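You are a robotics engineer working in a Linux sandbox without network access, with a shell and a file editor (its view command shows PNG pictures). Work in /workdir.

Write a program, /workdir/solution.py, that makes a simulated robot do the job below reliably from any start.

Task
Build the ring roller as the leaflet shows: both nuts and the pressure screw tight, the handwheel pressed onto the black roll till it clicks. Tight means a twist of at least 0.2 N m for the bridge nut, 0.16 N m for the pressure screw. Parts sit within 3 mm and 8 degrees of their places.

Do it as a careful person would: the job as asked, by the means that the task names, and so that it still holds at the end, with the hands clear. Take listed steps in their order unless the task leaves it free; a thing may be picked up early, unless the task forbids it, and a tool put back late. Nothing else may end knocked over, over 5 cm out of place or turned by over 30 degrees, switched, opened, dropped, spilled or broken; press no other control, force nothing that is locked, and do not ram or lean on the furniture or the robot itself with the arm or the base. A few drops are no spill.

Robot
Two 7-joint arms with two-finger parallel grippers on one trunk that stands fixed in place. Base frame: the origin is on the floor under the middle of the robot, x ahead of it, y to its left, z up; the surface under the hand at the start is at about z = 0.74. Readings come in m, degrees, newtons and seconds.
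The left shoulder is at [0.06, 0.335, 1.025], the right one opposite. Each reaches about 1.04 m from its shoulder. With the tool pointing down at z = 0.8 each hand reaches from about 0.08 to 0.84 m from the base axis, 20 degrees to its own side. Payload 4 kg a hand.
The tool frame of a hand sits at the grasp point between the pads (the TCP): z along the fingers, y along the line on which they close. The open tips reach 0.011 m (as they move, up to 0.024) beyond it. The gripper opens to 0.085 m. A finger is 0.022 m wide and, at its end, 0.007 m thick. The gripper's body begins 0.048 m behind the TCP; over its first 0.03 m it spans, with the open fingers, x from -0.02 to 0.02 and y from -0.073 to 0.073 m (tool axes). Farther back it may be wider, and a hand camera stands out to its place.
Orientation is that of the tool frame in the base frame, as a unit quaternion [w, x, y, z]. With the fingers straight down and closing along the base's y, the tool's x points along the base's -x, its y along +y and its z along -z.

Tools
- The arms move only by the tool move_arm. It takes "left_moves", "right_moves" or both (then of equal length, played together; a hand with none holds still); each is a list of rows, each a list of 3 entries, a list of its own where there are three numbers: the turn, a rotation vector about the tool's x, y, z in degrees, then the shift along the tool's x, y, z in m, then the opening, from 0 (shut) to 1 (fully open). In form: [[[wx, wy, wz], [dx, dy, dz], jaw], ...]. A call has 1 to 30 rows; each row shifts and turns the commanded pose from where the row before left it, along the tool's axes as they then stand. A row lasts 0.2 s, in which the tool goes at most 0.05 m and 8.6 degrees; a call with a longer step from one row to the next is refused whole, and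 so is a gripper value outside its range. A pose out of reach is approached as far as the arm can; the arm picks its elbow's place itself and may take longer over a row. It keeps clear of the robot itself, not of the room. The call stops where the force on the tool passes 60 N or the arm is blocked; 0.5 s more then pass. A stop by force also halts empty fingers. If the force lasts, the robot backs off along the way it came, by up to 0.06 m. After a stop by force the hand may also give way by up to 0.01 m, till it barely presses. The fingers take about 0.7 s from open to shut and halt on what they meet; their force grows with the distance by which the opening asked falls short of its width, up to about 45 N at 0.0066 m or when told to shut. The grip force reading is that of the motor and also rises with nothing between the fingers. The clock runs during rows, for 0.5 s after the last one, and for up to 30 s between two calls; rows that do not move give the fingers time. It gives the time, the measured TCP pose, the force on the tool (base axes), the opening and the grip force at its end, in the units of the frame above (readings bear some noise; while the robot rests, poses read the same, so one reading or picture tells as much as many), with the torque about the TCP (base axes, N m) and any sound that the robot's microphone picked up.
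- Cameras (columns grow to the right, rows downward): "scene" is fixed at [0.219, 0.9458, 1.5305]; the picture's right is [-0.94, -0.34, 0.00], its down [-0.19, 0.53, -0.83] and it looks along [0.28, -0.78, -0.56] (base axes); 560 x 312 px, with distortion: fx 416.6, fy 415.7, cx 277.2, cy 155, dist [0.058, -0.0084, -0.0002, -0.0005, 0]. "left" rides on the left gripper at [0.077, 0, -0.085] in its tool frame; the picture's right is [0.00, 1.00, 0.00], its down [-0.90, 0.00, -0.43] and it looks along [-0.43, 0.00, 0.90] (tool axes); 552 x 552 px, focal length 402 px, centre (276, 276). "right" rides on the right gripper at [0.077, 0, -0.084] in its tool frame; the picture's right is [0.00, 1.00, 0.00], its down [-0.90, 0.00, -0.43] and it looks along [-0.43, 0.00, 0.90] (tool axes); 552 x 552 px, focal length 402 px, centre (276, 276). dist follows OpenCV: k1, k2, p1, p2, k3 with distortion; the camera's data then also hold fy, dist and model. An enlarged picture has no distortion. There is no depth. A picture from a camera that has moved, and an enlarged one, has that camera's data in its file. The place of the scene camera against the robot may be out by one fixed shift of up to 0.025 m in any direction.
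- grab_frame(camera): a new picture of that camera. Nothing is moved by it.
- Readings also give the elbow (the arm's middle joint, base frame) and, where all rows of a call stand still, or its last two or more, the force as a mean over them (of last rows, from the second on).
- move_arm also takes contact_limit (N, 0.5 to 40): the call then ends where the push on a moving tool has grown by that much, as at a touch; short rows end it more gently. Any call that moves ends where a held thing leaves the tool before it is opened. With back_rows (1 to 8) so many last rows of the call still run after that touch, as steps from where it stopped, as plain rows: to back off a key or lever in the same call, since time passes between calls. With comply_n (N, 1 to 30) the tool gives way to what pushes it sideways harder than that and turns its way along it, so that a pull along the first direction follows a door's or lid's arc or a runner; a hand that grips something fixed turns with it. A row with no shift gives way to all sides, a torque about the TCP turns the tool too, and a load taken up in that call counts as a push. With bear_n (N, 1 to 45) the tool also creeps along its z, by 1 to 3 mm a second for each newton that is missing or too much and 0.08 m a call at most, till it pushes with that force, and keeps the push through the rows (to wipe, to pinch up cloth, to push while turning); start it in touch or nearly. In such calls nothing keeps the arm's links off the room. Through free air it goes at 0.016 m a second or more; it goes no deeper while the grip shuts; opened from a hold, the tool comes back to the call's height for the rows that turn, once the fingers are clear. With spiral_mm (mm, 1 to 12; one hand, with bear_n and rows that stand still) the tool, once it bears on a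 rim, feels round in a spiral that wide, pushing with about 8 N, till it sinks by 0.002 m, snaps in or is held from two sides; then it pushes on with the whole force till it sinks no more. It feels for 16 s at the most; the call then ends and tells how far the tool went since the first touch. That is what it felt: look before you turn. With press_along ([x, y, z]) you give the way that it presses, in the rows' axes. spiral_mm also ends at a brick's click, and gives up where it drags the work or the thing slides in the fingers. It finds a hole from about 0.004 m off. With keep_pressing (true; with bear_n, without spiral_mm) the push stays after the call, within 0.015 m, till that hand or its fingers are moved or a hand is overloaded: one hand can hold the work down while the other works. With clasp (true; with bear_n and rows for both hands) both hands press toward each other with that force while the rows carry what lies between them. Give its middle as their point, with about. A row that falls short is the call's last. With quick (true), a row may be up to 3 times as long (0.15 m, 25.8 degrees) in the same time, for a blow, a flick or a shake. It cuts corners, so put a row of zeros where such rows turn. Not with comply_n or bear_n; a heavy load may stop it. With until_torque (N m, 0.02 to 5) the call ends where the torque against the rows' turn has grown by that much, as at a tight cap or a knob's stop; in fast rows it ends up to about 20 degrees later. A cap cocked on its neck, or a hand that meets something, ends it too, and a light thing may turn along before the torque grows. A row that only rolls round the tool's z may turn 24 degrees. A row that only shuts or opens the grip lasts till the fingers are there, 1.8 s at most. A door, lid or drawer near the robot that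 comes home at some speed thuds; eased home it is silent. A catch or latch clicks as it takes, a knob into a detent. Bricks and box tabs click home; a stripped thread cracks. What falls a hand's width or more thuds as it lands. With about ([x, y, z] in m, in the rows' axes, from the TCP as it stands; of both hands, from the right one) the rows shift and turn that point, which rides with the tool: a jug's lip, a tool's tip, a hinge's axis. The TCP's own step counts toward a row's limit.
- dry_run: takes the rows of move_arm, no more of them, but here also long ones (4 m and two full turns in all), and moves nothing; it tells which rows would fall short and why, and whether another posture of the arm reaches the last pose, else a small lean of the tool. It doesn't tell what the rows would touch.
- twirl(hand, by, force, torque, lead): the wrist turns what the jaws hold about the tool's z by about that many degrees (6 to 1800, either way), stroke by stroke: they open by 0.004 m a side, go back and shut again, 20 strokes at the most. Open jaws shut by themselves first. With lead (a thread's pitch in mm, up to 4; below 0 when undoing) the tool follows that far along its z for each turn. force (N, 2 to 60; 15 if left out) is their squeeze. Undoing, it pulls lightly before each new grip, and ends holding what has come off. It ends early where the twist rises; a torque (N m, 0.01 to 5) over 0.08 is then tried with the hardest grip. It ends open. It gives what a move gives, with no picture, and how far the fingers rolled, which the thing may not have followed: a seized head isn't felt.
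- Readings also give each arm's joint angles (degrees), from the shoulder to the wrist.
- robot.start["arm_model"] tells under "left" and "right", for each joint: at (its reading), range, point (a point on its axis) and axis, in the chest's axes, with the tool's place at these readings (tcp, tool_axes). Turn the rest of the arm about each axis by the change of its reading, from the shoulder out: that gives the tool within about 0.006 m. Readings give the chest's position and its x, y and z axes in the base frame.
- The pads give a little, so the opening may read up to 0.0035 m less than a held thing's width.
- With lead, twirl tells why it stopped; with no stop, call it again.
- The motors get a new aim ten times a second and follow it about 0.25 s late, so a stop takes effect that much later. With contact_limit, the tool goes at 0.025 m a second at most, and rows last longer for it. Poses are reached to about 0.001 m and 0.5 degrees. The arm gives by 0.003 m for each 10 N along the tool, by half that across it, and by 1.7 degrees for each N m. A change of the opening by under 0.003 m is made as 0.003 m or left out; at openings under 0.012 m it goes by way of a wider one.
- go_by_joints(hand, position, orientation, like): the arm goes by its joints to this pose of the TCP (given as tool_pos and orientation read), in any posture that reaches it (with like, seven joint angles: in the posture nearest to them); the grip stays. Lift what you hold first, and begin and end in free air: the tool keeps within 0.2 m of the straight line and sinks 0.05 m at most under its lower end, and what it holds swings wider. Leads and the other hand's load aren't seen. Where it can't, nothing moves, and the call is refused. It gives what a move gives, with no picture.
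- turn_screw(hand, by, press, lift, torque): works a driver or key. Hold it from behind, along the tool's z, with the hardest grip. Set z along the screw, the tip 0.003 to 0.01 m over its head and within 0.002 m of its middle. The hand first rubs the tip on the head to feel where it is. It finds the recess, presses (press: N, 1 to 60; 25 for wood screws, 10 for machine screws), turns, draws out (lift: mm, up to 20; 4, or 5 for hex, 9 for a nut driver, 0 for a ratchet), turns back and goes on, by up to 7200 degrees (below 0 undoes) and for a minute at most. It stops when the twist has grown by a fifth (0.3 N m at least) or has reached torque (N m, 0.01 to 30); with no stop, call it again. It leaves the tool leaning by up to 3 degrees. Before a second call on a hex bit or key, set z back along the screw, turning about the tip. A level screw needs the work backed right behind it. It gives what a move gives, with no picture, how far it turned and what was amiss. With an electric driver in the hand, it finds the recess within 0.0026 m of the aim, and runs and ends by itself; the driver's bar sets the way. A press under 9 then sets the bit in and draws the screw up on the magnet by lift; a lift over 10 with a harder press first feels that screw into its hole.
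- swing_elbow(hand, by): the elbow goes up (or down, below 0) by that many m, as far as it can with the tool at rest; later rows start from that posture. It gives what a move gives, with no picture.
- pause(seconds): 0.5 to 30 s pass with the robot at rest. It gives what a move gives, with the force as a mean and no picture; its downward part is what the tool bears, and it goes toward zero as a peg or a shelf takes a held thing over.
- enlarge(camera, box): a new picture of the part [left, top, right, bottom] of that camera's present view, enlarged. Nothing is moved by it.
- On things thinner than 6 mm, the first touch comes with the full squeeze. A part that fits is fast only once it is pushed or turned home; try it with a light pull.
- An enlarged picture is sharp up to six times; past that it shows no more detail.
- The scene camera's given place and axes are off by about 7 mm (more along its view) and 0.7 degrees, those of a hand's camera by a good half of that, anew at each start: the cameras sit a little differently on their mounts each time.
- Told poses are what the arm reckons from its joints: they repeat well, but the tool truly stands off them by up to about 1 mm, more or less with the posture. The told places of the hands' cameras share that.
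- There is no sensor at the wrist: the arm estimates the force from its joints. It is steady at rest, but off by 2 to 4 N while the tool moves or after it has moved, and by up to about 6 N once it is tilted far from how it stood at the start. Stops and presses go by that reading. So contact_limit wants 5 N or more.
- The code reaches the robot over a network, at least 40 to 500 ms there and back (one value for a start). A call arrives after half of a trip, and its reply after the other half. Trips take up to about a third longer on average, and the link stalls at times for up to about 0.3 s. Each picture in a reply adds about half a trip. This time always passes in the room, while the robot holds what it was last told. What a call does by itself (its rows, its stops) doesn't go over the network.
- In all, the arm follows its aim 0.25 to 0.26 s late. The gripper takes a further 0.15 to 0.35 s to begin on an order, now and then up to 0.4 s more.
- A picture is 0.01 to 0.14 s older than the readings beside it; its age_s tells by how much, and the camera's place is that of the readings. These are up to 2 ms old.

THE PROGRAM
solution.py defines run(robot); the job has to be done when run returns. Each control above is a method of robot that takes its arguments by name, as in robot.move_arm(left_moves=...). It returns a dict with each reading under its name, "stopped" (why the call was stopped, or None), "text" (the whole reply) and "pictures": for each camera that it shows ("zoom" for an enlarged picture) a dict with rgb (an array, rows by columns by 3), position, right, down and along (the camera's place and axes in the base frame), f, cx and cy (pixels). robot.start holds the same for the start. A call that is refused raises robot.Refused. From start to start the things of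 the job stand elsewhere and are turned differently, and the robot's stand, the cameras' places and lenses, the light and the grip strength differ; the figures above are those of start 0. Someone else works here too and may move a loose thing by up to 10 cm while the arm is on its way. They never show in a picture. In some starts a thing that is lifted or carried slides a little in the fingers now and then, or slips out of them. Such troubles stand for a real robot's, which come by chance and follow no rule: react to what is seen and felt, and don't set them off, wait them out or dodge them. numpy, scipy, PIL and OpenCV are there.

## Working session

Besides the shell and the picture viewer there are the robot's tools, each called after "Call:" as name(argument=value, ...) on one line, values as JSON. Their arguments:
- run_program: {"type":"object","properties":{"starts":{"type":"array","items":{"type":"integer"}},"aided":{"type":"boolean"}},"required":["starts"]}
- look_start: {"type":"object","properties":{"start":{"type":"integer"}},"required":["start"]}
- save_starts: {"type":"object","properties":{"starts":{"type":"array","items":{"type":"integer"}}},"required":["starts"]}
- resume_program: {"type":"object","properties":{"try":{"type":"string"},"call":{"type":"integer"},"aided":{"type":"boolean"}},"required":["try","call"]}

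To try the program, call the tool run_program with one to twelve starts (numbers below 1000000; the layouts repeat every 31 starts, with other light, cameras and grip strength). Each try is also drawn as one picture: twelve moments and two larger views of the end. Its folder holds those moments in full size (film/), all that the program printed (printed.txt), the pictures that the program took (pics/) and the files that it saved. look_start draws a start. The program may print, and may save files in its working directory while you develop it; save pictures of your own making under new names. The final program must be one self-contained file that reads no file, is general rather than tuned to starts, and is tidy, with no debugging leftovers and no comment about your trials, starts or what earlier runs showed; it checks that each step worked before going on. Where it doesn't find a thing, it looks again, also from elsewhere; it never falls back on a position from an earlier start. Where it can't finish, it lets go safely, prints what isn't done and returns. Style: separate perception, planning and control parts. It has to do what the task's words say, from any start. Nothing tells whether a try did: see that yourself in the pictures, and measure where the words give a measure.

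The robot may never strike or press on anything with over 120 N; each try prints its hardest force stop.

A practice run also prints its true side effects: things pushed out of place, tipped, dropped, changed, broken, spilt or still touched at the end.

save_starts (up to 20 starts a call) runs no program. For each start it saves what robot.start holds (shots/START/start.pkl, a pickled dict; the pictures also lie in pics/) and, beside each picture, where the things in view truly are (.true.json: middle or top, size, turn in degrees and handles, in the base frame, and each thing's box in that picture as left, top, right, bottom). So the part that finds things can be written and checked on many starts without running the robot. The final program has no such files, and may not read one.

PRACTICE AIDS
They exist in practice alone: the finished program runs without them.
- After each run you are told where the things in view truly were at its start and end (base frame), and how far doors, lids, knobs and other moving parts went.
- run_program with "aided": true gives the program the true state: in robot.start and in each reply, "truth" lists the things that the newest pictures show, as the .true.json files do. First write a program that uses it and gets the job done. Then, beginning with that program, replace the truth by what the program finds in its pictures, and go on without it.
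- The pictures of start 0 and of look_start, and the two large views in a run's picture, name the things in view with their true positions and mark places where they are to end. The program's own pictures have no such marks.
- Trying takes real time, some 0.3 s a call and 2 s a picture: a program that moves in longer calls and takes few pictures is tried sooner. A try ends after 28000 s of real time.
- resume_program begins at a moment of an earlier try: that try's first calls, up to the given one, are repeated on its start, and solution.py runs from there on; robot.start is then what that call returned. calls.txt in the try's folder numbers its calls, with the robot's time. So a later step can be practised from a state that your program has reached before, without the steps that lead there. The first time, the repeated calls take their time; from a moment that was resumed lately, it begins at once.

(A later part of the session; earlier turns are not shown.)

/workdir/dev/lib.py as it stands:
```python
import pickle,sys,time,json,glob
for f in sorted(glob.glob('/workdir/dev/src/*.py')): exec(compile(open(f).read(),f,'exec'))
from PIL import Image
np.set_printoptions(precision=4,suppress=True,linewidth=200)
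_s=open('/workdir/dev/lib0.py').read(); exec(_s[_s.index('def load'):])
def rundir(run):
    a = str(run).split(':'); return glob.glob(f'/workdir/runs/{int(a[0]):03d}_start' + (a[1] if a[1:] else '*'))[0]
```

```bash
cd /workdir && cat dev/src/30_plan.py
```

```text
# ======================================================================================
# Planning
# ======================================================================================

UPPER_ARM, FOREARM, HAND_LENGTH = 0.4208, 0.3143, 0.3095
LONGEST_SPAN, GAIN_BY_LEANING = 0.729, 0.024
JOINT_LIMITS = np.radians([(-160, 160), (-120, 120), (-155, 155), (10, 141), (-155, 155),
                           (-114, 114), (-152, 152)])
TIGHT, ROOMY, WIDE = 1.5 * MM, 4.5 * MM, 12 * MM
FINGER_GAPS = np.array([8, 5.5, 3.5]) * MM
LOOK_BACK, CRUISE = 70 * MM, 45 * MM
REGRIP_COST = 12.0
HARDEST_PRESS, WRIST_TORQUE, HAND_MOMENT = 45, 9.0, 2.2
DOWN = turn(X, 180)


def wrists(tools):
    return tools[..., :3, 3] - HAND_LENGTH * tools[..., :3, 2]


class Arm:
    """An arm's kinematics. dislikes are tool poses that have gone badly, and cost more."""

    def __init__(self, model, chest):
        self.at = np.radians(model["at"])
        self.points = apply(chest, model["point"])
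        self.axes = unit(model["axis"]) @ chest[:3, :3].T
        self.tool = chest @ pose_of(np.transpose(model["tool_axes"]), model["tcp"])
        self.shoulder = np.r_[self.points[0, :2], self.points[1, 2]]
        self.senses = np.round(self.chain(np.zeros(7))[2].sum(1))
        self.dislikes = []

    def chain(self, joints):
        """The tool's pose, and a point on each joint and its axis."""
        link, points, axes = np.eye(4), [], []
        for point, axis, angle in zip(self.points, self.axes, joints - self.at):
            points.append(link[:3, :3] @ point + link[:3, 3])
            axes.append(link[:3, :3] @ axis)
            rotation = cv2.Rodrigues(axis * angle)[0]
            link = link @ pose_of(rotation, point - rotation @ point)
        return link @ self.tool, np.array(points), np.array(axes)

    def skeleton(self, joints):
        """Points along the upper arm, the forearm and the hand."""
        tool, points, _ = self.chain(joints)
        bends = [points[1], points[3], points[5], tool[:3, 3]]
        return np.vstack([np.linspace(a, b, 6)[1:] for a, b in zip(bends, bends[1:])])

    def track(self, joints, tools):
        """The joint angles along a path of the tool, as far as the arm can follow it."""
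        low, high = np.minimum(JOINT_LIMITS[:, 0], joints), np.maximum(JOINT_LIMITS[:, 1], joints)
        track = []
        for goal in tools:
            for _ in range(3):
                tool, points, axes = self.chain(joints)
                miss = np.r_[vector_of(goal @ inverse(tool)), goal[:3, 3] - tool[:3, 3]]
                rates = np.r_[axes.T, np.cross(axes, tool[:3, 3] - points).T]
                joints = joints + rates.T @ np.linalg.solve(rates @ rates.T + 1e-5 * np.eye(6), miss)
            if np.abs(miss).max() > 0.004 or (joints < low - 0.03).any() or (joints > high + 0.03).any():
                break
            track.append(joints)
        return track

    def posture(self, tools):
        """The joint angles for each tool pose, with the elbow straight up."""
        out = wrists(tools) - self.shoulder
        span = np.linalg.norm(out, axis=-1)
        heading = np.arctan2(out[..., 1], out[..., 0])
        elbow = np.arccos(np.clip((span ** 2 - UPPER_ARM ** 2 - FOREARM ** 2)
                                  / (2 * UPPER_ARM * FOREARM), -1, 1))
        pitch = np.arccos(out[..., 2] / span) - np.arctan2(FOREARM * np.sin(elbow),
                                                           UPPER_ARM + FOREARM * np.cos(elbow))
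        side = np.stack([-np.sin(heading), np.cos(heading), 0 * heading], -1)
        forearm = np.cross(side, Z) * np.sin(pitch + elbow)[..., None] + np.multiply.outer(
            np.cos(pitch + elbow), Z)
        wrist = np.stack([np.cross(side, forearm), side, forearm], -2) @ tools[..., :3, :3]
        return self.senses * np.stack([
            heading, pitch, 0 * pitch, elbow, np.arctan2(wrist[..., 1, 2], wrist[..., 0, 2]),
            np.arccos(np.clip(wrist[..., 2, 2], -1, 1)),
            np.arctan2(-wrist[..., 2, 1], wrist[..., 2, 0])], -1)

    def strain(self, tools):
        """A cost for each tool pose: infinite where the arm can't take it."""
        _, _, _, elbow, roll, bend, twist = np.moveaxis(np.abs(np.degrees(self.posture(tools))), -1, 0)
        out = wrists(tools) - self.shoulder
        lack = np.linalg.norm(out, axis=-1) - LONGEST_SPAN
        cost = np.maximum([lack / (1.5 * MM), (41 - elbow) / 7, (elbow - 122) / 5, (roll - 60) / 20,
                           (bend - 95) / 5, (40 - bend) / 5, (twist - 90) / 15], 0).sum(0)
        cost += np.maximum(-np.sign(self.shoulder[1]) * tools[..., 1, 3] - 0.12, 0) / 0.08
        to_other = np.linalg.norm(tools[..., :2, 3] - self.shoulder[:2] * (1, -1), axis=-1)
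        cost += np.maximum(0.42 - to_other, 0) / 0.01
        for other in self.dislikes:
            near = np.linalg.norm(tools[..., :3, 3] - other[:3, 3], axis=-1) < 0.05
            cost += near * (1.5 + 4 * (np.sum(tools[..., :3, :3] * other[:3, :3], (-1, -2)) > 2.75))
        fine = ((lack < GAIN_BY_LEANING) & (elbow < 137) & (roll < 105) & (bend > 18) & (bend < 108)
                & (twist < 140) & (np.linalg.norm(out[..., :2], axis=-1) > 0.26))
        return np.where(fine, cost, np.inf)

    def wrist_load(self, tools, push):
        """For each tool pose, the largest torque on a joint of the wrist while the tool pushes,
        with the elbow up or drifted to either side."""
        heading, pitch, _, elbow = (self.posture(tools) * self.senses).T[:4]
        out = np.c_[np.cos(heading), np.sin(heading), 0 * heading]
        forearm = out * np.sin(pitch + elbow)[:, None] + np.outer(np.cos(pitch + elbow), Z)
        forearms = unit([forearm + drift * np.cross(Z, out) for drift in (-0.25, 0, 0.25)])
        axes = np.vstack([forearms, unit(np.cross(forearms, tools[:, :3, 2]))])
        moment = np.cross(tools[:, :3, 2], HAND_LENGTH * push + HAND_MOMENT * Z)
        return np.abs(np.sum(axes * moment, -1)).max(0)

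    def within_reach(self, tool, pivot=(0, 0, 0)):
        """The tool pose, leaned about a point in its axes if the arm is too short for it."""
        point = apply(tool, pivot)
        back, up = self.shoulder - point, wrists(tool) - point
        lengths = np.linalg.norm([back, up], axis=1)
        cosine = (np.sum(lengths ** 2) - LONGEST_SPAN ** 2) / (2 * lengths.prod())
        excess = angle_between(up, back) - np.degrees(np.arccos(np.clip(cosine, -1, 1)))
        return shift(*point) @ turn(np.cross(up, back), max(excess, 0)) @ shift(*-point) @ tool


@functools.cache
def skin(solid, spacing):
    """Points all over a solid's surface, its corners among them."""
    points = []
    for piece in solid.pieces:
        for triangle in piece[ConvexHull(piece).simplices]:
            count = int(2 * np.linalg.norm(triangle - np.roll(triangle, 1, 0), axis=1).max() / spacing) + 1
            shares = np.argwhere(np.add.outer(np.arange(count + 1), np.arange(count + 1)) <= count)
            points.append(triangle[0] + shares / count @ (triangle[1:] - triangle[0]))
    points = np.vstack(points)
    points = points[np.unique(np.round(points / spacing) + 0.0, axis=0, return_index=True)[1]]
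    points = np.vstack(solid.pieces + [points])
    return points[solid.gap(points) > -MM].astype(np.float32)


def finger_skin(opening):
    millimetres = int(round(min(opening, FULL_OPENING) / MM))
    return np.vstack([skin(fingers(millimetres), 7 * MM), skin(PALM, 7 * MM)])


@functools.lru_cache(maxsize=400)
def relief(solid, pose_bytes, margin):
    """The heights of a solid's top, grown by a margin, as (window of the map, heights)."""
    pose, patches = np.frombuffer(pose_bytes).reshape(4, 4), []
    for piece, faces in zip(solid.pieces, solid.faces):
        corners = apply(pose, piece)
        low, high = (np.clip(np.round((end - Terrain.CORNER) / MM), 0, Terrain.CELLS - 1).astype(int)
                     for end in (corners.min(0)[:2] - margin, corners.max(0)[:2] + margin))
        x, y = (Terrain.CORNER[k] + MM * np.arange(low[k], high[k] + 1) for k in (0, 1))
        top = np.full((len(x), len(y)), corners[:, 2].max() + margin)
        bottom = np.full_like(top, -1)
        for normal, offset in zip(faces[:, :3] @ pose[:3, :3].T, faces[:, 3]):
            room = np.subtract.outer(margin - offset + normal @ pose[:3, 3] - normal[0] * x, normal[1] * y)
            if normal[2] >= 0:
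                top = np.minimum(top, room / max(normal[2], 1e-6))
            else:
                bottom = np.maximum(bottom, room / min(normal[2], -1e-6))
        patches.append((np.s_[low[0]:high[0] + 1, low[1]:high[1] + 1],
                        np.where(top >= bottom, top, -1).astype(np.float32)))
    return patches


class Terrain:
    """The heights of all that is on the bench, to the millimetre, for keeping clear of it."""
    CORNER, CELLS = np.array([-0.85, -0.4]), np.array([1500, 1000])

    def __init__(self, bench, without=()):
        self.back = inverse(bench.origin)
        self.bodies = [(BOARD, bench.origin)] + bench.bodies(without)
        self._maps = {}

    def heights(self, margin):
        if margin not in self._maps:
            heights = np.full(self.CELLS, CRUISE if margin == WIDE else TABLE_LEVEL - MM + margin,
                              np.float32)
            for solid, pose in self.bodies:
                for window, top in relief(solid, (self.back @ pose).tobytes(), margin):
                    np.maximum(heights[window], top, out=heights[window])
            right, behind = ((WALLS - 0.03 - self.CORNER) / MM).astype(int)
            heights[right:], heights[:, behind:] = 9, 9
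            self._maps[margin] = heights
        return self._maps[margin]

    def shortfall(self, poses, points, margin):
        """For each pose, how far it has to rise for the points that ride with it to keep the
        margin; below zero if they keep it already."""
        poses = (self.back @ np.reshape(poses, (-1, 4, 4))).astype(np.float32)
        heights, rises = self.heights(margin), [np.zeros(0)]
        for start in range(0, len(poses), 500):
            batch = poses[start:start + 500]
            spots = batch[:, :3, :3] @ np.asarray(points, np.float32).T + batch[:, :3, 3:]
            i, j = (np.clip(((spots[:, k] - float(self.CORNER[k])) * 1000 + 0.5).astype(np.int32),
                            0, self.CELLS[k] - 1) for k in (0, 1))
            rises.append((heights[i, j] - spots[:, 2]).max(1))
        return np.concatenate(rises)

    def clear(self, poses, points, margin):
        return self.shortfall(poses, points, margin) < 0

    def fits_hand(self, tools, width, gap=FINGER_GAPS[-1], margin=TIGHT):
        """For each tool pose, whether the hand has room to shut on and let go of that width."""
        tools = np.reshape(tools, (-1, 4, 4))
        fits = np.ones(len(tools), bool)
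        for points, room in ((finger_skin(width), margin), (skin(HAND_BODY, 16 * MM), 8 * MM),
                             (finger_skin(width + 2 * gap), margin)):
            fits[fits] = self.clear(tools[fits], points, room)
        return fits

    def in_sight(self, tools, targets):
        """For each tool pose, whether nothing stands between its camera and its target."""
        eyes = (np.reshape(tools, (-1, 4, 4)) @ CAMERA_IN_TOOL)[:, :3, 3]
        spots = np.tile(np.eye(4), (12, len(eyes), 1, 1))
        spots[..., :3, 3] = targets + (np.linspace(0.015, 0.125, 12)[:, None, None]
                                       * unit(eyes - targets))
        return self.clear(spots, [0 * Z], TIGHT).reshape(12, -1).all(0)

    def opening_for(self, tool, width):
        """The widest of the usual openings round a part that the hand has room for."""
        gap = next((gap for gap in FINGER_GAPS if self.fits_hand(tool, width, gap, ROOMY / 2)[0]),
                   FINGER_GAPS[-1])
        return min(width + 2 * gap, FULL_OPENING)

    def off_walls(self, points, room):
        return (apply(self.back, points)[:, :2] < WALLS - room).all(1)

    def fits_arm(self, skeleton):
        return bool(self.off_walls(skeleton[:-4], 0.09).all()
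                    and self.clear(np.eye(4), skeleton[:-4] - 0.09 * Z, WIDE)[0])


@dataclasses.dataclass
class Grasps:
    """Ways to hold a part: the tool's poses in its axes, the widths, and how poor each is."""
    poses: np.ndarray
    widths: np.ndarray
    costs: np.ndarray


@functools.cache
def grasps_of(kind):
    """All grasps in which the pads cover enough of the part's gripping faces."""
    found = []
    for closing, width, patches in kind.grips:
        across = np.abs(np.cross(closing, Z))
        spots = MM * np.array([u * across + z * Z for (u0, u1), (z0, z1) in patches
                               for u in np.arange(u0, u1 + 0.1) for z in np.arange(z0, z1 + 0.1)])
        middle, inset = spots.mean(0), (2.5 if kind.turned else 1.0) * MM
        for angle, sign in itertools.product(range(0, 360, 10), (1, -1)):
            ahead = apply(turn(closing, angle), -Z)
            axes = np.array([np.cross(sign * closing, ahead), sign * closing, ahead])
            local = (spots - middle) @ axes.T
            for aside, past in MM * np.array(list(itertools.product((0, -6, 6), (0, 1.5, 3, 4.5, 6.5, 9)))):
                inward = np.minimum(past - local[:, 2], PAD_HALF_WIDTH - np.abs(local[:, 0] - aside))
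                held = inward >= inset
                spread = np.sqrt(local[held].var(0).sum()) if held.any() else 0
                if spread > MM:
                    position = middle + aside * axes[0] + (past - tip_reach(width * MM)) * ahead
                    cost = (8 * MM / spread + 8 * MM / inward[held].mean() + abs(aside) / (8 * MM)
                            + np.linalg.norm(local[held].mean(0)) / (6 * MM))
                    found.append((pose_of(axes.T, position), width * MM, cost))
    poses, widths, costs = (np.array(column) for column in zip(*found))
    return Grasps(poses, widths, costs - costs.min())


def alike(kind, pose, step=10):
    """The poses in which a part looks and fits just as in this one."""
    if kind.turned:
        up = pose[2, :3]
        pose = pose @ turn(Z, np.degrees(np.arctan2(up[1], up[0])) * (np.hypot(*up[:2]) > 0.01))
    poses = [pose @ turn(Z, spin) for spin in range(0, 360, step if kind.turned else 180)]
    return np.array(poses + [other @ turn(Y, 180) for other in poses if kind is IDLER])


@dataclasses.dataclass
class Goal:
    """A pose to take a part to: a seat, or a place to put it down and take a new grip."""
    pose: np.ndarray
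    seat: Seat = None
    costs: np.ndarray = None
    tools: np.ndarray = None


def blindness(tools, pose, seat, terrain):
    """For each tool pose at a seat, a cost for what its camera can't see: the seat's mouth,
    or how a part leans that shows it only its head."""
    shape, way = seat.kind.shape, terrain.back[:3, :3].T @ seat.way
    middle = apply(pose, shape.middle)
    hidden = ~terrain.in_sight(shift(*-seat.depth * way) @ tools, middle + 0.012 * way * (1, 1, -1))
    aslant = np.degrees(np.arccos(unit((tools @ CAMERA_IN_TOOL)[:, :3, 3] - middle)[:, 2]))
    head_on = np.clip((24 - aslant) / 6, 0, 1) * bool(seat.twist)
    return 4 * hidden + head_on * (shape.middle[2] / (6 * MM)) ** 2


def holds(kind, grasps, pose, arms, terrain=None, seat=None):
    """For each arm and grasp, the cost and the tool pose of holding a part in that pose.

    Without a terrain, the part is taken to lie on open, level ground.
    """
    tools = alike(kind, pose, 10 if terrain else 30)[:, None] @ grasps.poses
    tilts = np.degrees(np.arccos(np.clip(-tools[..., 2, 2], -1, 1)))
    variant, grasp = np.nonzero(tilts < 63)
    tried, tilts = tools[variant, grasp], tilts[variant, grasp]
    shifts = [np.eye(4), shift(z=seat.depth + 0.03 if seat else 0.03)]
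    strains = np.array([np.max([arm.strain(by @ tried) for by in shifts]
                               + [arm.strain(tried @ shift(z=-LOOK_BACK * (not seat)))], 0)
                        for arm in arms])
    strains += (tilts / 22) ** 2
    if seat and seat.pressed:
        push = HARDEST_PRESS * terrain.back[:3, :3].T @ seat.way
        strains += [2.5 * np.maximum(arm.wrist_load(tried, push) - WRIST_TORQUE, 0) for arm in arms]
    for width in np.unique(grasps.widths):
        rows = np.flatnonzero((grasps.widths[grasp] == width) & np.isfinite(strains).any(0))
        if terrain:
            fits = terrain.fits_hand(tried[rows], width)
            fits &= terrain.off_walls(wrists(tried[rows] @ shift(z=-LOOK_BACK)), 0.1)
            cramped = ~terrain.fits_hand(shift(z=ROOMY - TIGHT) @ tried[rows[fits]], width,
                                         FINGER_GAPS[1], ROOMY)
            strains[:, rows[fits][cramped]] += 1.5
            if seat:
                strains[:, rows] += blindness(tried[rows], pose, seat, terrain)
        else:
            corners = np.vstack([fingers(int(width / MM)).corners, HAND_BODY.corners + 6 * MM * Z])
            depth = (tried[rows, 2, :3] @ corners.T).min(1) + tried[rows, 2, 3]
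            fits = depth > lowest(kind.shape, pose) + TIGHT - MM
        strains[:, rows[~fits]] = np.inf
    costs = np.full((len(arms),) + tools.shape[:2], np.inf)
    costs[:, variant, grasp] = strains
    return costs.min(1), tools[costs.argmin(1), np.arange(len(grasps.poses))]


def free_spots(kind, bench, terrain):
    """Some spots of the board, near the frame's front, with room for a part and the fingers."""
    room = kind.shape.radius + 0.025
    pad = np.vstack([circle(radius, 3 * MM, 40) for radius in np.arange(0, room, 0.008)])
    spots = np.array([bench.origin @ shift(x, y) for x in np.arange(-0.36, 0.37, 0.03)
                      for y in np.arange(BOARD_SPAN[0, 1] + room - 0.01, BOARD_SPAN[1, 1] - room, 0.02)])
    before_frame, chosen = apply(bench.origin, (0, -0.13, 0)), []
    for spot in sorted(spots[terrain.clear(spots, pad, TIGHT)][:, :3, 3],
                       key=lambda spot: np.linalg.norm(spot - before_frame)):
        if len(chosen) < 5 and all(np.linalg.norm(spot - other) > 0.11 for other in chosen):
            chosen.append(spot)
    return chosen


def berths(kind, bench, terrain):
    """The free places where a part can be put down for a new grip."""
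    if kind in (IDLER, DRIVE, WHEEL):
        cradles = ([at(370, -105, 29) @ TO_BACK] if kind is WHEEL
                   else [at(x, 58, 24) @ way for x in CRADLES for way in (TO_FRONT, TO_BACK)])
        return [Goal(bench.origin @ place) for place in cradles
                if terrain.clear(bench.origin @ place, [(0, 0, 0.005)], TIGHT)[0]]
    return [Goal(rested(kind.shape, pose_of(bench.origin[:3, :3]) @ turn(Z, yaw) @ rest, spot))
            for spot in free_spots(kind, bench, terrain) for rest in kind.berths
            for yaw in range(0, 360 if rest is not UPRIGHT else 1 if kind.turned else 180, 45)]


@dataclasses.dataclass
class Leg:
    """One carry of a part: which arm, where it grips and how wide, and where the part goes."""
    cost: float
    arm: int
    tool: np.ndarray
    width: float
    goal: Goal
    end: np.ndarray


def first_leg(part, seat, bench, arms):
    """The first carry on the cheapest way of a part into a seat; None if there is no way."""
    kind, grasps, terrain = part.kind, grasps_of(part.kind), Terrain(bench, [part])
    goals = [Goal(bench.host(seat) @ seat.place, seat)]
    goals[0].costs, goals[0].tools = holds(kind, grasps, goals[0].pose, arms, terrain, seat)
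    if part.caught:
        pick_costs, picks = 0, shift(*(part.pose - goals[0].pose)[:3, 3]) @ goals[0].tools
    else:
        pick_costs, picks = holds(kind, grasps, part.pose, arms, terrain)
    if (pick_costs + grasps.costs + goals[0].costs).min() > REGRIP_COST + 2 and not part.caught:
        for goal in berths(kind, bench, terrain):
            goal.costs = holds(kind, grasps, goal.pose, arms)[0]
            goals.append(goal)
    while True:
        costs = np.array([goal.costs for goal in goals])
        to_go = np.r_[0, np.full(len(goals) - 1, np.inf)]
        for _ in range(3):
            onward = (costs + to_go[:, None, None]).min(0) + grasps.costs
            to_go[1:] = (costs[1:] + onward).min((1, 2), initial=np.inf) + REGRIP_COST
        totals = pick_costs + grasps.costs + costs + to_go[:, None, None]
        index, arm, grasp = np.unravel_index(totals.argmin(), totals.shape)
        goal = goals[index]
        if np.isinf(totals.min()):
            return None
        if goal.tools is not None:
            return Leg(totals.min(), arm, picks[arm, grasp], grasps.widths[grasp], goal,
                       goal.tools[arm, grasp])
        goal.costs, goal.tools = holds(kind, grasps, goal.pose, arms, terrain, goal.seat)


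def place_to_let_go(part, tool, width, bench, arm):
    """A pose in which a part can be put down as the tool holds it: in a berth if it can be,
    else with the tool much as it is."""
    kind, terrain, grip = part.kind, Terrain(bench, [part]), inverse(tool) @ part.pose
    grasp, options = Grasps(inverse(grip)[None], np.array([width]), np.zeros(1)), []
    for goal in berths(kind, bench, terrain):
        costs, tools = holds(kind, grasp, goal.pose, [arm], terrain)
        options.append((costs.item() + 3 * (goal.pose[2, 2] < 0.9), tools[0, 0] @ grip))
    for spot, yaw in itertools.product(free_spots(kind, bench, terrain), range(0, 360, 45)):
        there = rested(kind.shape, turn(Z, yaw) @ pose_of(part.pose[:3, :3]), spot) @ inverse(grip)
        rise = max(terrain.shortfall(there, whole_hand(width + 0.016), TIGHT)[0], 0)
        options.append((arm.strain(there) + 12 + rise / MM, moved(there, rise * Z) @ grip))
    return min(options, key=lambda option: option[0])[1]


def suits(part, grip, width, target, bench, arm, seat):
    """Whether a part can be brought to the target in its seat with the grip that it has."""
    tool = target @ inverse(grip)
    return bool(np.isfinite(arm.strain(np.array([tool, moved(tool, seat.depth * Z)]))).all()
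                and Terrain(bench, [part]).fits_hand(tool, width, margin=0.5 * MM)[0])


def twirling_pose(part, arm, rise=0.0):
    """The tool pose with the head of a part on its thread between the pads, or so much over
    it: wound back for the first stroke, and leaned no more than the arm's length asks for."""
    _, width, [(_, (low, high))] = part.kind.grips[0]
    head = apply(part.pose, (0, 0, (low + high) / 2 * MM)) + rise * Z
    back = shift(z=((high - low) / 2 + 1) * MM - tip_reach(width * MM))
    heading = np.degrees(np.arctan2(*(head - arm.shoulder)[1::-1]))
    return arm.within_reach(shift(*head) @ turn(Z, heading + 60) @ DOWN @ back, -back[:3, 3])


def twirling_cost(part, arm):
    tool = twirling_pose(part, arm)
    return min(arm.strain(tool), 10) + 2 * angle_between(tool[:3, 2], -Z)


def rows_between(start, end, step=0.04):
    """How many rows of a move it takes from one pose to another."""
    return max(distance(start, end) / step, angle_apart(start, end) / 8)


def straight(start, end, step=0.04):
    """The poses, a row apart, along the straight way from start to end."""
    count = int(rows_between(start, end, step)) + 1
    return [blend(start, end, (k + 1) / count) for k in range(count)]


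def respaced(poses, rows):
    """The same way, from its first pose to its last, in even steps of at most so many rows."""
    marks = np.cumsum([0] + [rows_between(a, b) + 1e-9 for a, b in zip(poses, poses[1:])])
    places = np.interp(np.linspace(0, marks[-1], int(marks[-1] / rows) + 2), marks, range(len(poses)))
    firsts = np.minimum(places.astype(int), len(poses) - 2)
    return [blend(poses[k], poses[k + 1], place - k) for k, place in zip(firsts, places)]


def roof(heights):
    """The lowest line without a dip that lies on or over the heights and their neighbours."""
    heights = maximum_filter1d(heights, 3)
    spots = np.r_[np.c_[np.arange(len(heights)), heights], [(0, -1), (len(heights) - 1, -1)]]
    ridge = np.sort(ConvexHull(spots).vertices)[:-2]
    return np.interp(np.arange(len(heights)), ridge, heights[ridge])


def arch(arm, poses, points, terrain):
    """The way raised till the points that ride with the tool keep clear; None if it can't be."""
    for _ in range(4):
        rises = terrain.shortfall(poses, points, WIDE)
        if rises.max() <= 0:
            return poses
        if rises.max() > 0.35:
            break
        lifts = roof(np.maximum(rises + 2 * MM, 0))
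        poses = [arm.within_reach(moved(pose, lift * Z)) for pose, lift in zip(poses, lifts)]
    return None


def plan_path(arm, joints, start, end, points, terrain, other_arm):
    """A way for the tool, up, over and down, on which the points that ride with it and the
    arm keep clear of the bench and of the other arm's skeleton; None if there is none."""
    goal = arm.posture(end)
    swept = [arm.chain(joints + share * (goal - joints))[0] for share in np.linspace(0, 1, 13)]
    swept = respaced([start] + swept[1:-1] + [end], 0.4)
    bows = np.sin(np.linspace(0, np.pi, len(swept)))
    outward = unit((start[:3, 3] + end[:3, 3] - 2 * arm.shoulder) * (1, 1, 0))
    for bulge in (0, -0.06, 0.06, -0.13, 0.13, -0.2):
        over = arch(arm, [arm.within_reach(moved(pose, bow * bulge * outward))
                          for pose, bow in zip(swept, bows)], points, terrain)
        if over is None:
            continue
        up, down = ([arm.within_reach(step) for step in
                     respaced([pose, pose_of(pose[:3, :3], top[:3, 3])], 0.9)[:-1]] + [top]
                    for pose, top in ((start, over[0]), (end, over[-1])))
        path = (up[1:] * (distance(start, over[0]) > MM) + respaced(over, 0.98)
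                + down[::-1] * (distance(end, over[-1]) > MM))
        path = [step for a, b in zip([start] + path, path) for step in straight(a, b, 0.045)]
        track = arm.track(joints, path)
        if len(track) == len(path) and all(
                terrain.fits_arm(skeleton) and cdist(skeleton, other_arm).min() > 0.17
                for skeleton in map(arm.skeleton, track[2:])):
            return path
    return None


@functools.cache
def hand_attitudes():
    return np.array([turn(Z, heading) @ turn(Y, lean) @ turn(Z, roll - heading) @ DOWN
                     for lean in (0, 18, 36, 52) for heading in range(0, 360 if lean else 1, 30)
                     for roll in range(0, 360, 30)])


def viewpoints(arm, tool, target, ranges, towards, terrain):
    """Tool poses from which the camera has a target in free view, and their costs.

    The camera is to look about in the direction towards, from the first of the ranges.
    """
    cameras = hand_attitudes() @ CAMERA_IN_TOOL
    sights = cameras[:, :3, :3] @ unit((0, -0.25, 1))
    askew = np.degrees(np.arccos(np.clip(sights @ unit(towards), -1, 1)))
    tools, costs = np.tile(hand_attitudes(), (len(ranges), 1, 1, 1)), []
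    for k, reach in enumerate(ranges):
        tools[k, :, :3, 3] = target - reach * sights - cameras[:, :3, 3]
        costs.append(arm.strain(tools[k]) + (askew / 18) ** 2 + 1.5 * k)
    tools, costs = tools.reshape(-1, 4, 4), np.concatenate(costs)
    costs += np.arccos(np.clip((np.sum(tools[:, :3, :3] * tool[:3, :3], (1, 2)) - 1) / 2, -1, 1))
    costs += 3 * np.linalg.norm(tools[:, :3, 3] - tool[:3, 3], axis=1)
    usable = np.isfinite(costs)
    usable[usable] = terrain.clear(tools[usable] @ shift(z=0.02), whole_hand(FULL_OPENING), WIDE)
    return tools[usable], costs[usable]


def whole_hand(opening):
    return np.vstack([finger_skin(opening), skin(HAND_BODY, 16 * MM)])


def lane_of(arm, joints, goal):
    """Points in the room that an arm sweeps on its way to a tool pose."""
    return np.vstack([arm.skeleton(step) for step in np.linspace(joints, arm.posture(goal), 6)])


def resting_places(arm, lane, bench):
    """Tool poses in which an arm is out of the other's lane and off the walls, best first."""
    places = []
    for heading in np.sign(arm.shoulder[1]) * np.arange(-30, 111, 10):
        pose = shift(*arm.shoulder[:2], bench.origin[2, 3] + 0.3) @ turn(Z, heading) @ shift(0.36) @ DOWN
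        if (apply(inverse(bench.origin), pose[:3, 3])[:2] < WALLS - 0.19).all():
            skeleton = arm.skeleton(arm.posture(pose))
            room = min(cdist(skeleton, lane).min(), 0.4) + min(distance(pose, bench.origin), 0.7) / 4
            places.append((abs(heading) / 2000 - room, len(places), pose))
    return [pose for _, _, pose in sorted(places)]
```

```bash
cd /workdir && cat dev/rng.sh dev/views.py dev/off.py dev/t18.py; grep -E "screw" runs/019_start41/log.txt | cut -c1-220
```

```text
#!/bin/bash
# log lines of calls a..b: rng.sh run start a b [width]
awk -F'[][ ]' -v a=$3 -v b=$4 '$2>=a && $2<=b' /workdir/runs/$(printf %03d $1)_start$2/log.txt | grep -v "   off " | sed -E -e "s/ q \[[^]]*\]//" -e "s/ T \[[^]]*\]//" -e "s/\{'stopped in.*//" -e "s/; the commanded.*//" -e 's/ +/ /g' | cut -c1-${5:-200}
# usage: views.py run n1 n2 ... : overlay of what the program believed
exec(open('/workdir/dev/lib.py').read())
KINDS = {k.name: k for k in LOOSE_KINDS + (FRAME,)}
SEATS = {s.name: s for s in LEAFLET_STEPS}
def bench_from(d):
    b = Bench(d['origin']); b.leaflet = d['leaflet']; b.parts = [Part(KINDS[k], p, s and SEATS.get(s)) for k, p, s in d['parts'] if k in KINDS]; return b
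def vload(run, n):
    f = rundir(run) + f'/v{int(n):04d}.pkl'
    d = pickle.load(open(f, 'rb'))
    v = View.__new__(View); v.rgb = cv2.imdecode(d['png'], 1); v.f = d['f']; v.centre = d['centre']; v.told = d['told']; v.camera = d['camera']; v.tint = d['tint']
    v.size = np.array(v.rgb.shape[1::-1]); v._slopes = {}; v.d = d; v.n = int(n)
    v.blockers = [(fingers(int(round(min(d['width'], FULL_OPENING) / MM))), d['tool']), (PALM, d['tool'])]
    v.bench = d['bench'] and bench_from(d['bench']); v.tool = d['tool']
    return v
def draw(v, bodies, colour=(0,255,255), im=None):
    im = v.rgb.copy() if im is None else im
    for k, (sh, po) in enumerate(bodies):
        if not isinstance(sh, Shape): continue
        if np.linalg.norm(po[:3,3]-v.eye) > .7: continue
        _, px, n = v.edges(sh, po, bodies[:k] + bodies[k+1:])
        for p in px: cv2.circle(im, tuple(np.round(p*8).astype(int)), 7, colour, -1, cv2.LINE_AA, 3)
    return im
if __name__ == '__main__':
    a = sys.argv[1:]; plain = a[0] == 'p'; a = a[plain:]
    ims = []
    for n in a:
        if ':' in n: run = n; continue
        v = vload(run, n)
        im = v.rgb.copy() if plain else draw(v, v.bench.bodies())
        im = np.ascontiguousarray(im[::-1, ::-1]); cv2.putText(im, n, (3, 14), 0, .5, (255, 255, 0), 2); ims.append(im)
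    sheet(ims, min(len(ims), 3 if len(ims) < 10 else 4), rot=False)
# offline: restore a checkpoint without robot
exec(open('/workdir/dev/lib.py').read())
_t = open('/workdir/dev/tail.py').read(); exec(_t[:_t.index('def wrap(')])
class NoRobot:
    start = {}; Refused = KeyError
def ck(run, name):
    Dev.job = restore(NoRobot(), rundir(run) + f'/ck_{name}.pkl'); return Dev.job
__name__ = 'x'; exec(open('/workdir/dev/fake.py').read())
for s in map(int, sys.argv[1:]):
    one(s); b = J.bench; arms = [h.arm for h in J.hands]
    seat = next((q for q in LEAFLET_STEPS if not any(p.seat is q for p in b.parts)), None)
    if seat:
      for p in b.loose(seat.kind):
        g = grasps_of(p.kind); T = Terrain(b, [p])
        c1, _ = holds(p.kind, g, p.pose, arms, T); c0, _ = holds(p.kind, g, p.pose, arms); c2, _ = holds(p.kind, g, b.host(seat) @ seat.place, arms, T, seat)
        _print('    ', seat.name, local(p.pose), p.pose[:3, 3], np.isfinite(c0).sum(1), np.isfinite(c1).sum(1), np.isfinite(c2).sum(1), np.isfinite(c1 + c2).sum(1))
[31 70s] recognise v31 0.54 pressure screw [233.71 -29.45   4.33] z[ 0.02 -0.97  0.26] x[ 0.02 -0.26 -0.97] | truth pressure screw d[-0.9  -1.39 -0.17] tilt 75/75 (4.2s)
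[257 864s] PRINT pressure screw: no pressure screw is in sight and in reach
[260 869s] recognise v260 0.12 pressure screw [ 85.27 -44.34 128.96] z[-0.97  0.03  0.26] x[-0.26  0.   -0.97] | truth bridge nut d[ -9.7  -39.43  13.45] tilt 75/0 (7.3s)
[261 869s] recognise v261 0.46 pressure screw [231.79 -27.37   9.6 ] z[ 0.04 -0.99  0.15] x[ 0.02 -0.15 -0.99] | truth pressure screw d[0.37 0.19 1.92] tilt 82/75 (0.9s)
[261 869s] PRINT pressure screw: no pressure screw is in sight and in reach
[264 880s] recognise v264 0.13 pressure screw [ 70.26   8.39 137.36] z[ 0.01 -1.    0.08] x[ 0.   -0.08 -1.  ] | truth bridge nut d[ 15.19 -49.36  16.77] tilt 85/0 (7.5s)
[265 880s] recognise v265 0.48 pressure screw [231.73 -27.36   9.68] z[ 0.04 -0.99  0.15] x[ 0.02 -0.15 -0.99] | truth pressure screw d[0.38 0.2  1.95] tilt 82/75 (0.9s)
[265 880s] PRINT pressure screw: no pressure screw is in sight and in reach
[265 880s] CHECKPOINT pressure screw calls 265 real 2334
[265 880s] fill pressure screw False (56.5s)
[266 896s] PRINT Not done: pressure screw, handwheel.
```

```bash
cd /workdir && cat dev/src/10_models.py; python3 dev/views.py 19:41 31 260 261
```

```text
# ======================================================================================
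# Models: the kit, its bench and the gripper, drawn in millimetres
# ======================================================================================
# The frame's axes serve for the whole bench: x to the robot's right, y away from the robot,
# z up from the board.


def frame_shape():
    cheek = (24, 36)
    quarter = [box((0, 72.2), cheek, (10, 26)),
               box((0, 12.4), cheek, (26, 52)),
               prism([(56.55, 26), (72.2, 26), (72.2, 52), (58.55, 52), (56.55, 49)], cheek),
               prism([(12.4, 26), (31.75, 26), (31.75, 49), (27, 56), (12.4, 56)], cheek),
               prism([(12.4, 56), (27, 56), (27, 104), (14.4, 104), (12.4, 101)], cheek)]
    stud = [(4, 104), (4, 125), (3, 126)]
    return Shape([box((-95, 95), (-58, 58), (2, 10))] + mirrored(quarter, 0, 1),
                 [((20, -30), stud), ((-20, 30), stud)], spacing=2.5)


def block_shape():
    faces = (-9.5, 9.5)
    bed = [(6.35 * np.sin(a), 16 - 6.35 * np.cos(a)) for a in np.radians(np.arange(0, 91, 18))]
    half = [prism([(x0, 0), (x1, 0), (x1, z1), (x0, z0)], faces)
            for (x0, z0), (x1, z1) in zip(bed, bed[1:])]
    half.append(prism([(6.35, 0), (12, 0), (12, 20), (8.35, 20), (6.35, 17.45)], faces))
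    return Shape(mirrored(half, 0) + mirrored([box((12, 15), (6.58, 9.5), (0, 20))], 0, 1),
                 spacing=1.2)


def roll_shape(*end):
    body = [[(17.5, -20), (19, -18.5), (19, -4)], [(17, -4), (17, 4)],
            [(19, 4), (19, 18.5), (17.5, 20)], [(5.3, -42), (6, -41.3), (6, -20)]]
    return Shape(drums=[((0, 0), profile) for profile in body + list(end)], spacing=2)


def yoke_shape():
    leg = box((-12, 12), (23.6, 39.6), (2, 18))
    trim = [box((12, 15), (36.6, 39.6), (4, 28)), box((6.5, 12), (23.6, 39.6), (0, 2))]
    return Shape([box((-12, 12), (-39.6, 39.6), (18, 28))] + mirrored([leg], 1)
                 + mirrored(trim, 0, 1), spacing=2)


def plate_shape():
    corner = np.radians(np.arange(0, 91, 22.5))
    slab = np.array([(25 + 4 * np.cos(a), 37 + 4 * np.sin(a), z) for a in corner for z in (0, 8)])
    holes = [(at, 4.45, z) for at in ((20, -30), (-20, 30)) for z in (0, 8)]
    return Shape([np.vstack(mirrored([slab], 0, 1))], [((0, 0), [(9.45, 8), (9.45, 15.1)])],
                 holes + [((0, 0), 6.3, 16)], spacing=2)


def turned_shape(profiles, rims=(), spacing=1.5):
    return Shape(drums=[((0, 0), profile) for profile in profiles],
                 rims=[((0, 0), radius, z) for radius, z in rims], spacing=spacing)


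UPRIGHT, UPSIDE_DOWN = np.eye(4), turn(X, 180)
ON_SIDE, ON_END = turn(X, 90), turn(Y, 90)


@dataclasses.dataclass(eq=False)
class Kind:
    """A kind of part.

    rests are the ways in which it can lie, berths those in which it may be put down. A turned
    part is the same all round its z, any other after half a turn. Each grip is (closing axis,
    width, patches), the patches being the rectangles on which the pads bear: (range across,
    range along z). A grey part has a steel shaft, and a body that is either steel or black.
    """
    name: str
    shape: Shape
    colour: str
    count: int
    rests: tuple
    berths: tuple = (UPRIGHT,)
    turned: bool = False
    grips: tuple = ()
    black: bool = False

    def body(self):
        """The wide pieces of a turned part."""
        return Solid([piece for piece in self.shape.pieces if piece[:, 0].max() > 12 * MM])


FRAME = Kind("frame", frame_shape(), "green", 1, (UPRIGHT,))
BLOCK = Kind("bearing block", block_shape(), "yellow", 6, (UPRIGHT, ON_SIDE, ON_END, UPSIDE_DOWN),
             berths=(UPRIGHT, ON_SIDE, ON_END),
             grips=((Y, 19, [((-15, 15), (0, 10)), ((-15, -7), (10, 20)), ((7, 15), (10, 20))]),
                    (X, 30, [((-9.5, -6.5), (0, 20)), ((6.5, 9.5), (0, 20))])))
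ROLL_GRIPS = ((Y, 38, [((0, 0), (-18, -4)), ((0, 0), (4, 18))]),)
IDLER = Kind("idler roll", roll_shape([(6, 20), (6, 41.3), (5.3, 42)]), "grey", 2, (ON_END,),
             turned=True, grips=ROLL_GRIPS)
DRIVE = Kind("drive roll", roll_shape([(6, 20), (6, 44)], [(5, 44), (5, 58), (3.3, 60)]), "grey",
             1, (ON_END,), turned=True, grips=ROLL_GRIPS, black=True)
YOKE = Kind("yoke", yoke_shape(), "yellow", 1, (UPRIGHT, ON_END, UPSIDE_DOWN), (UPRIGHT, ON_END),
            grips=((X, 24, [((-24, 24), (18, 28))]), (Y, 79.2, [((-12, 12), (4, 28))])))
PLATE = Kind("bridge plate", plate_shape(), "red", 1, (UPRIGHT, ON_SIDE, UPSIDE_DOWN),
             (UPRIGHT, ON_SIDE), grips=((X, 58, [((-36, 36), (0, 8))]),))
NUT = Kind("bridge nut",
           turned_shape([[(7.9, 0), (7.9, 11.2)], [(13.35, 11.2), (13.35, 21.5), (12.9, 22)]],
                        [(4.75, 0), (4.75, 22)], spacing=1.2),
           "yellow", 2, (UPRIGHT, ON_END, UPSIDE_DOWN), (UPRIGHT, ON_END), turned=True,
           grips=((Y, 27, [((0, 0), (11, 22))]),))
SCREW = Kind("pressure screw",
             turned_shape([[(4, 0), (4.8, 1), (4.8, 18.5)], [(8, 18.5), (8, 22.5)],
                           [(5, 22.5), (5, 45)], [(16.6, 45), (16.6, 57)]]),
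             "grey", 1, (turn(Y, 75), ON_END, UPRIGHT, UPSIDE_DOWN), (turn(Y, 75),), turned=True,
             grips=((Y, 34, [((0, 0), (45, 57))]),), black=True)
WHEEL = Kind("handwheel", turned_shape([[(29, 0), (29, 12)], [(11, 12), (11, 30)]], [(5.4, 30)], 2),
             "red", 1, (ON_END, UPRIGHT), turned=True, grips=((Y, 58, [((0, 0), (0, 12))]),))
COLOURS = ("yellow", "red", "grey")
LOOSE_KINDS = (BLOCK, NUT, YOKE, PLATE, WHEEL, IDLER, DRIVE, SCREW)


@dataclasses.dataclass(eq=False)
class Seat:
    """A place that takes a part, in the axes of the part that it belongs to.

    The part goes in along the way, and first meets the seat when it is still depth short.
    A part with a twist is screwed home, at least that tight (N m); a pressed one clicks home.
    """
    name: str
    kind: Kind
    place: np.ndarray
    depth: float
    host: Kind = FRAME
    way: tuple = (0, 0, -1)
    twist: float = 0.0
    pressed: bool = False

    @property
    def fastens(self):
        """Whether the part has to be screwed or pressed home."""
        return bool(self.twist) or self.pressed


def at(x, y, z):
    return shift(x * MM, y * MM, z * MM)


TO_FRONT, TO_BACK = turn(Z, -90) @ ON_END, turn(Z, 90) @ ON_END
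ROWS, SIDES = (("back", 30), ("front", -30)), (("left", -44.15), ("right", 44.15))
LEAFLET_STEPS = (
    [Seat(f"{row} {side} block", BLOCK, at(x, y, 26), 27 * MM)
     for row, y in ROWS for side, x in SIDES]
    + [Seat(f"{side} idler", IDLER, at(x, 0, 41.65) @ TO_FRONT, 23 * MM) for side, x in SIDES]
    + [Seat(f"{row} middle block", BLOCK, at(0, y, 52), 52 * MM) for row, y in ROWS]
    + [Seat("drive roll", DRIVE, at(0, 0, 67.65) @ TO_FRONT, 42 * MM),
       Seat("yoke", YOKE, at(0, 0, 72), 32 * MM),
       Seat("bridge plate", PLATE, at(0, 0, 104), 22 * MM)]
    + [Seat(f"{row} nut", NUT, at(-y / 1.5, y, 112), 14 * MM, twist=0.2) for row, y in ROWS]
    + [Seat("pressure screw", SCREW, at(0, 0, -2.5), 18.5 * MM, host=PLATE, twist=0.16),
       Seat("handwheel", WHEEL, at(0, -73.6, 67.65) @ TO_BACK, 16.4 * MM, way=(0, 1, 0),
            pressed=True)])
THREAD_PITCH = 1.25 * MM

TABLE_HEIGHT, TABLE_LEVEL = 0.74, -10 * MM
BOARD_SPAN = np.array([(-430, -186), (430, 131)]) * MM
WORK_SPAN = np.array([(-560, -243), (560, 330)]) * MM
WALLS = np.array([620, 580]) * MM
CRADLES = (195, 275, 355)
BOARD = Solid([box(*BOARD_SPAN.T, (TABLE_LEVEL, -MM))])
FITTINGS = Solid([piece * MM for piece in
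                  mirrored([box((75, 103), (40, 64), (0, 6))], 0, 1)
                  + [prism([(x, 0), (x + 16 * side, 0), (x + 16 * side, 26), (x + 10 * side, 26),
                            (x, 15)], (y - 5, y + 5))
                     for x in CRADLES for y in (26, 90) for side in (-1, 1)]
                  + [box((339, 401), (-113, -85), (0, 12))]])
STAND = Solid([box((172, 218), (-118, -72), (0, 26)) * MM])
CLOTH_CORNER = Solid([box((-800, -520), (0, 340), (-10, 90)) * MM])
CARD = Shape([apply(turn(X, -30), box((-212.5, 212.5), (0, 3), (2, 305)))], spacing=6)
LEAFLET = Solid([np.vstack([CARD.corners, box((-0.213, 0.213), (0, 0.16), (0, 0.003))])])

PAD_LENGTH, PAD_HALF_WIDTH, FULL_OPENING = 37.5 * MM, 11 * MM, 85 * MM
PALM = Solid([np.vstack([box((-13, 13), (-20, 20), [-48]), box((-13, 13), (-43, 43), (-85, -101))]) * MM])
HAND_BODY = Solid([piece * MM for piece in [
    np.vstack([circle(39, -101, 12), circle(39, -170, 12), circle(47, -310, 12)]),
    box((38, 99), (-14, 14), (-120, -81.5)), box((30, 80), (-45, 45), (-169, -136)),
    box((-53, -30), (-18, 18), (-118, -82))]])
CAMERA_IN_TOOL = at(77, 0, -85) @ turn(Y, -25.5) @ turn(Z, 90)


def tip_reach(width):
    """How far the fingertips reach beyond the tool centre at an opening."""
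    return (np.sqrt(57.5 ** 2 - (width / MM / 2 - 5.7) ** 2) - 33) * MM


@functools.cache
def fingers(millimetres):
    """Both fingers with their links, in the tool's axes, at an opening."""
    half, tip, shut = millimetres / 2, tip_reach(millimetres * MM) / MM, 1 - millimetres / 85

    def link(half_width, *joints):
        return np.array([(x, y + dy, z + dz) for y, z, radius in joints
                         for dy, dz, _ in circle(radius, 0, 8) for x in (-half_width, half_width)])

    knuckle = (half + 7.5, tip - 44.5, 6.3)
    pad = [(0, 0), (7.5, 0), (12.5, 5), (14, 40), (0, 40)]
    return Solid([piece * MM for piece in mirrored([
        np.array([(x, half + y, tip - z) for y, z in pad for x in (-11, 11)]),
        link(14, knuckle, (half + 25.5, tip - 51, 7), (62 - 7 * shut ** 2, 24 * shut - 87, 10)),
        link(19.5, (13.2, -77.5, 6.3), (0.7 * half + 9.2, 0.7 * tip - 54.4, 6.3)),
        link(14, (13.2, -77.5, 6.3), knuckle)], 1)])


@dataclasses.dataclass(eq=False)
class Part:
    """A part that was found. A caught one is on its thread or shaft, but not yet home."""
    kind: Kind
    pose: np.ndarray
    seat: Seat = None
    caught: bool = False


class Bench:
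    """What is known of the bench: the frame, the leaflet and the parts that were found."""

    def __init__(self, origin):
        self.origin = origin
        self.leaflet = origin @ shift(0, 0.1, TABLE_LEVEL)
        self.parts = []

    def host(self, seat):
        """The pose of the thing that the seat belongs to."""
        if seat.host is FRAME:
            return self.origin
        return next((part.pose for part in self.parts if part.kind is seat.host), None)

    def bodies(self, without=()):
        """Everything that stands on the board and the table, as (solid, pose)."""
        return ([(solid, self.origin) for solid in (FRAME.shape, FITTINGS, STAND, CLOTH_CORNER)]
                + [(LEAFLET, self.leaflet)]
                + [(part.kind.shape, part.pose) for part in self.parts if part not in without])

    def coloured(self, colours, without=()):
        """The known things of those colours, as (solid, pose)."""
        return [(STAND, self.origin)] * ("grey" in colours) + [
            (part.kind.shape, part.pose) for part in self.parts
            if part.kind.colour in colours and part not in without]

    def missing(self):
        """The kinds of the parts that are yet to be found, once for each part."""
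        return [kind for kind in LOOSE_KINDS
                for _ in range(kind.count - sum(part.kind is kind for part in self.parts))]

    def loose(self, kind):
        return [part for part in self.parts if part.kind is kind and not part.seat]

    def caught(self, seat):
        """The loose part that stands on a seat's thread or shaft, if there is one."""
        for part in self.loose(seat.kind):
            off = inverse(self.host(seat) @ seat.place) @ part.pose
            part.caught = bool(seat.fastens and off[2, 2] > 0.9 and np.hypot(*off[:2, 3]) < 6 * MM
                               and abs(off[2, 3]) < seat.depth)
        return next((part for part in self.loose(seat.kind) if part.caught), None)

    def floor(self, points, inset=0.0):
        """The spots under points, on the table or on the board, less an inset at its edge."""
        local = apply(inverse(self.origin), points)
        inside = (local[..., :2] > BOARD_SPAN[0] + inset) & (local[..., :2] < BOARD_SPAN[1] - inset)
        local[..., 2] = np.where(inside.all(-1), 0, TABLE_LEVEL)
        return apply(self.origin, local)
```

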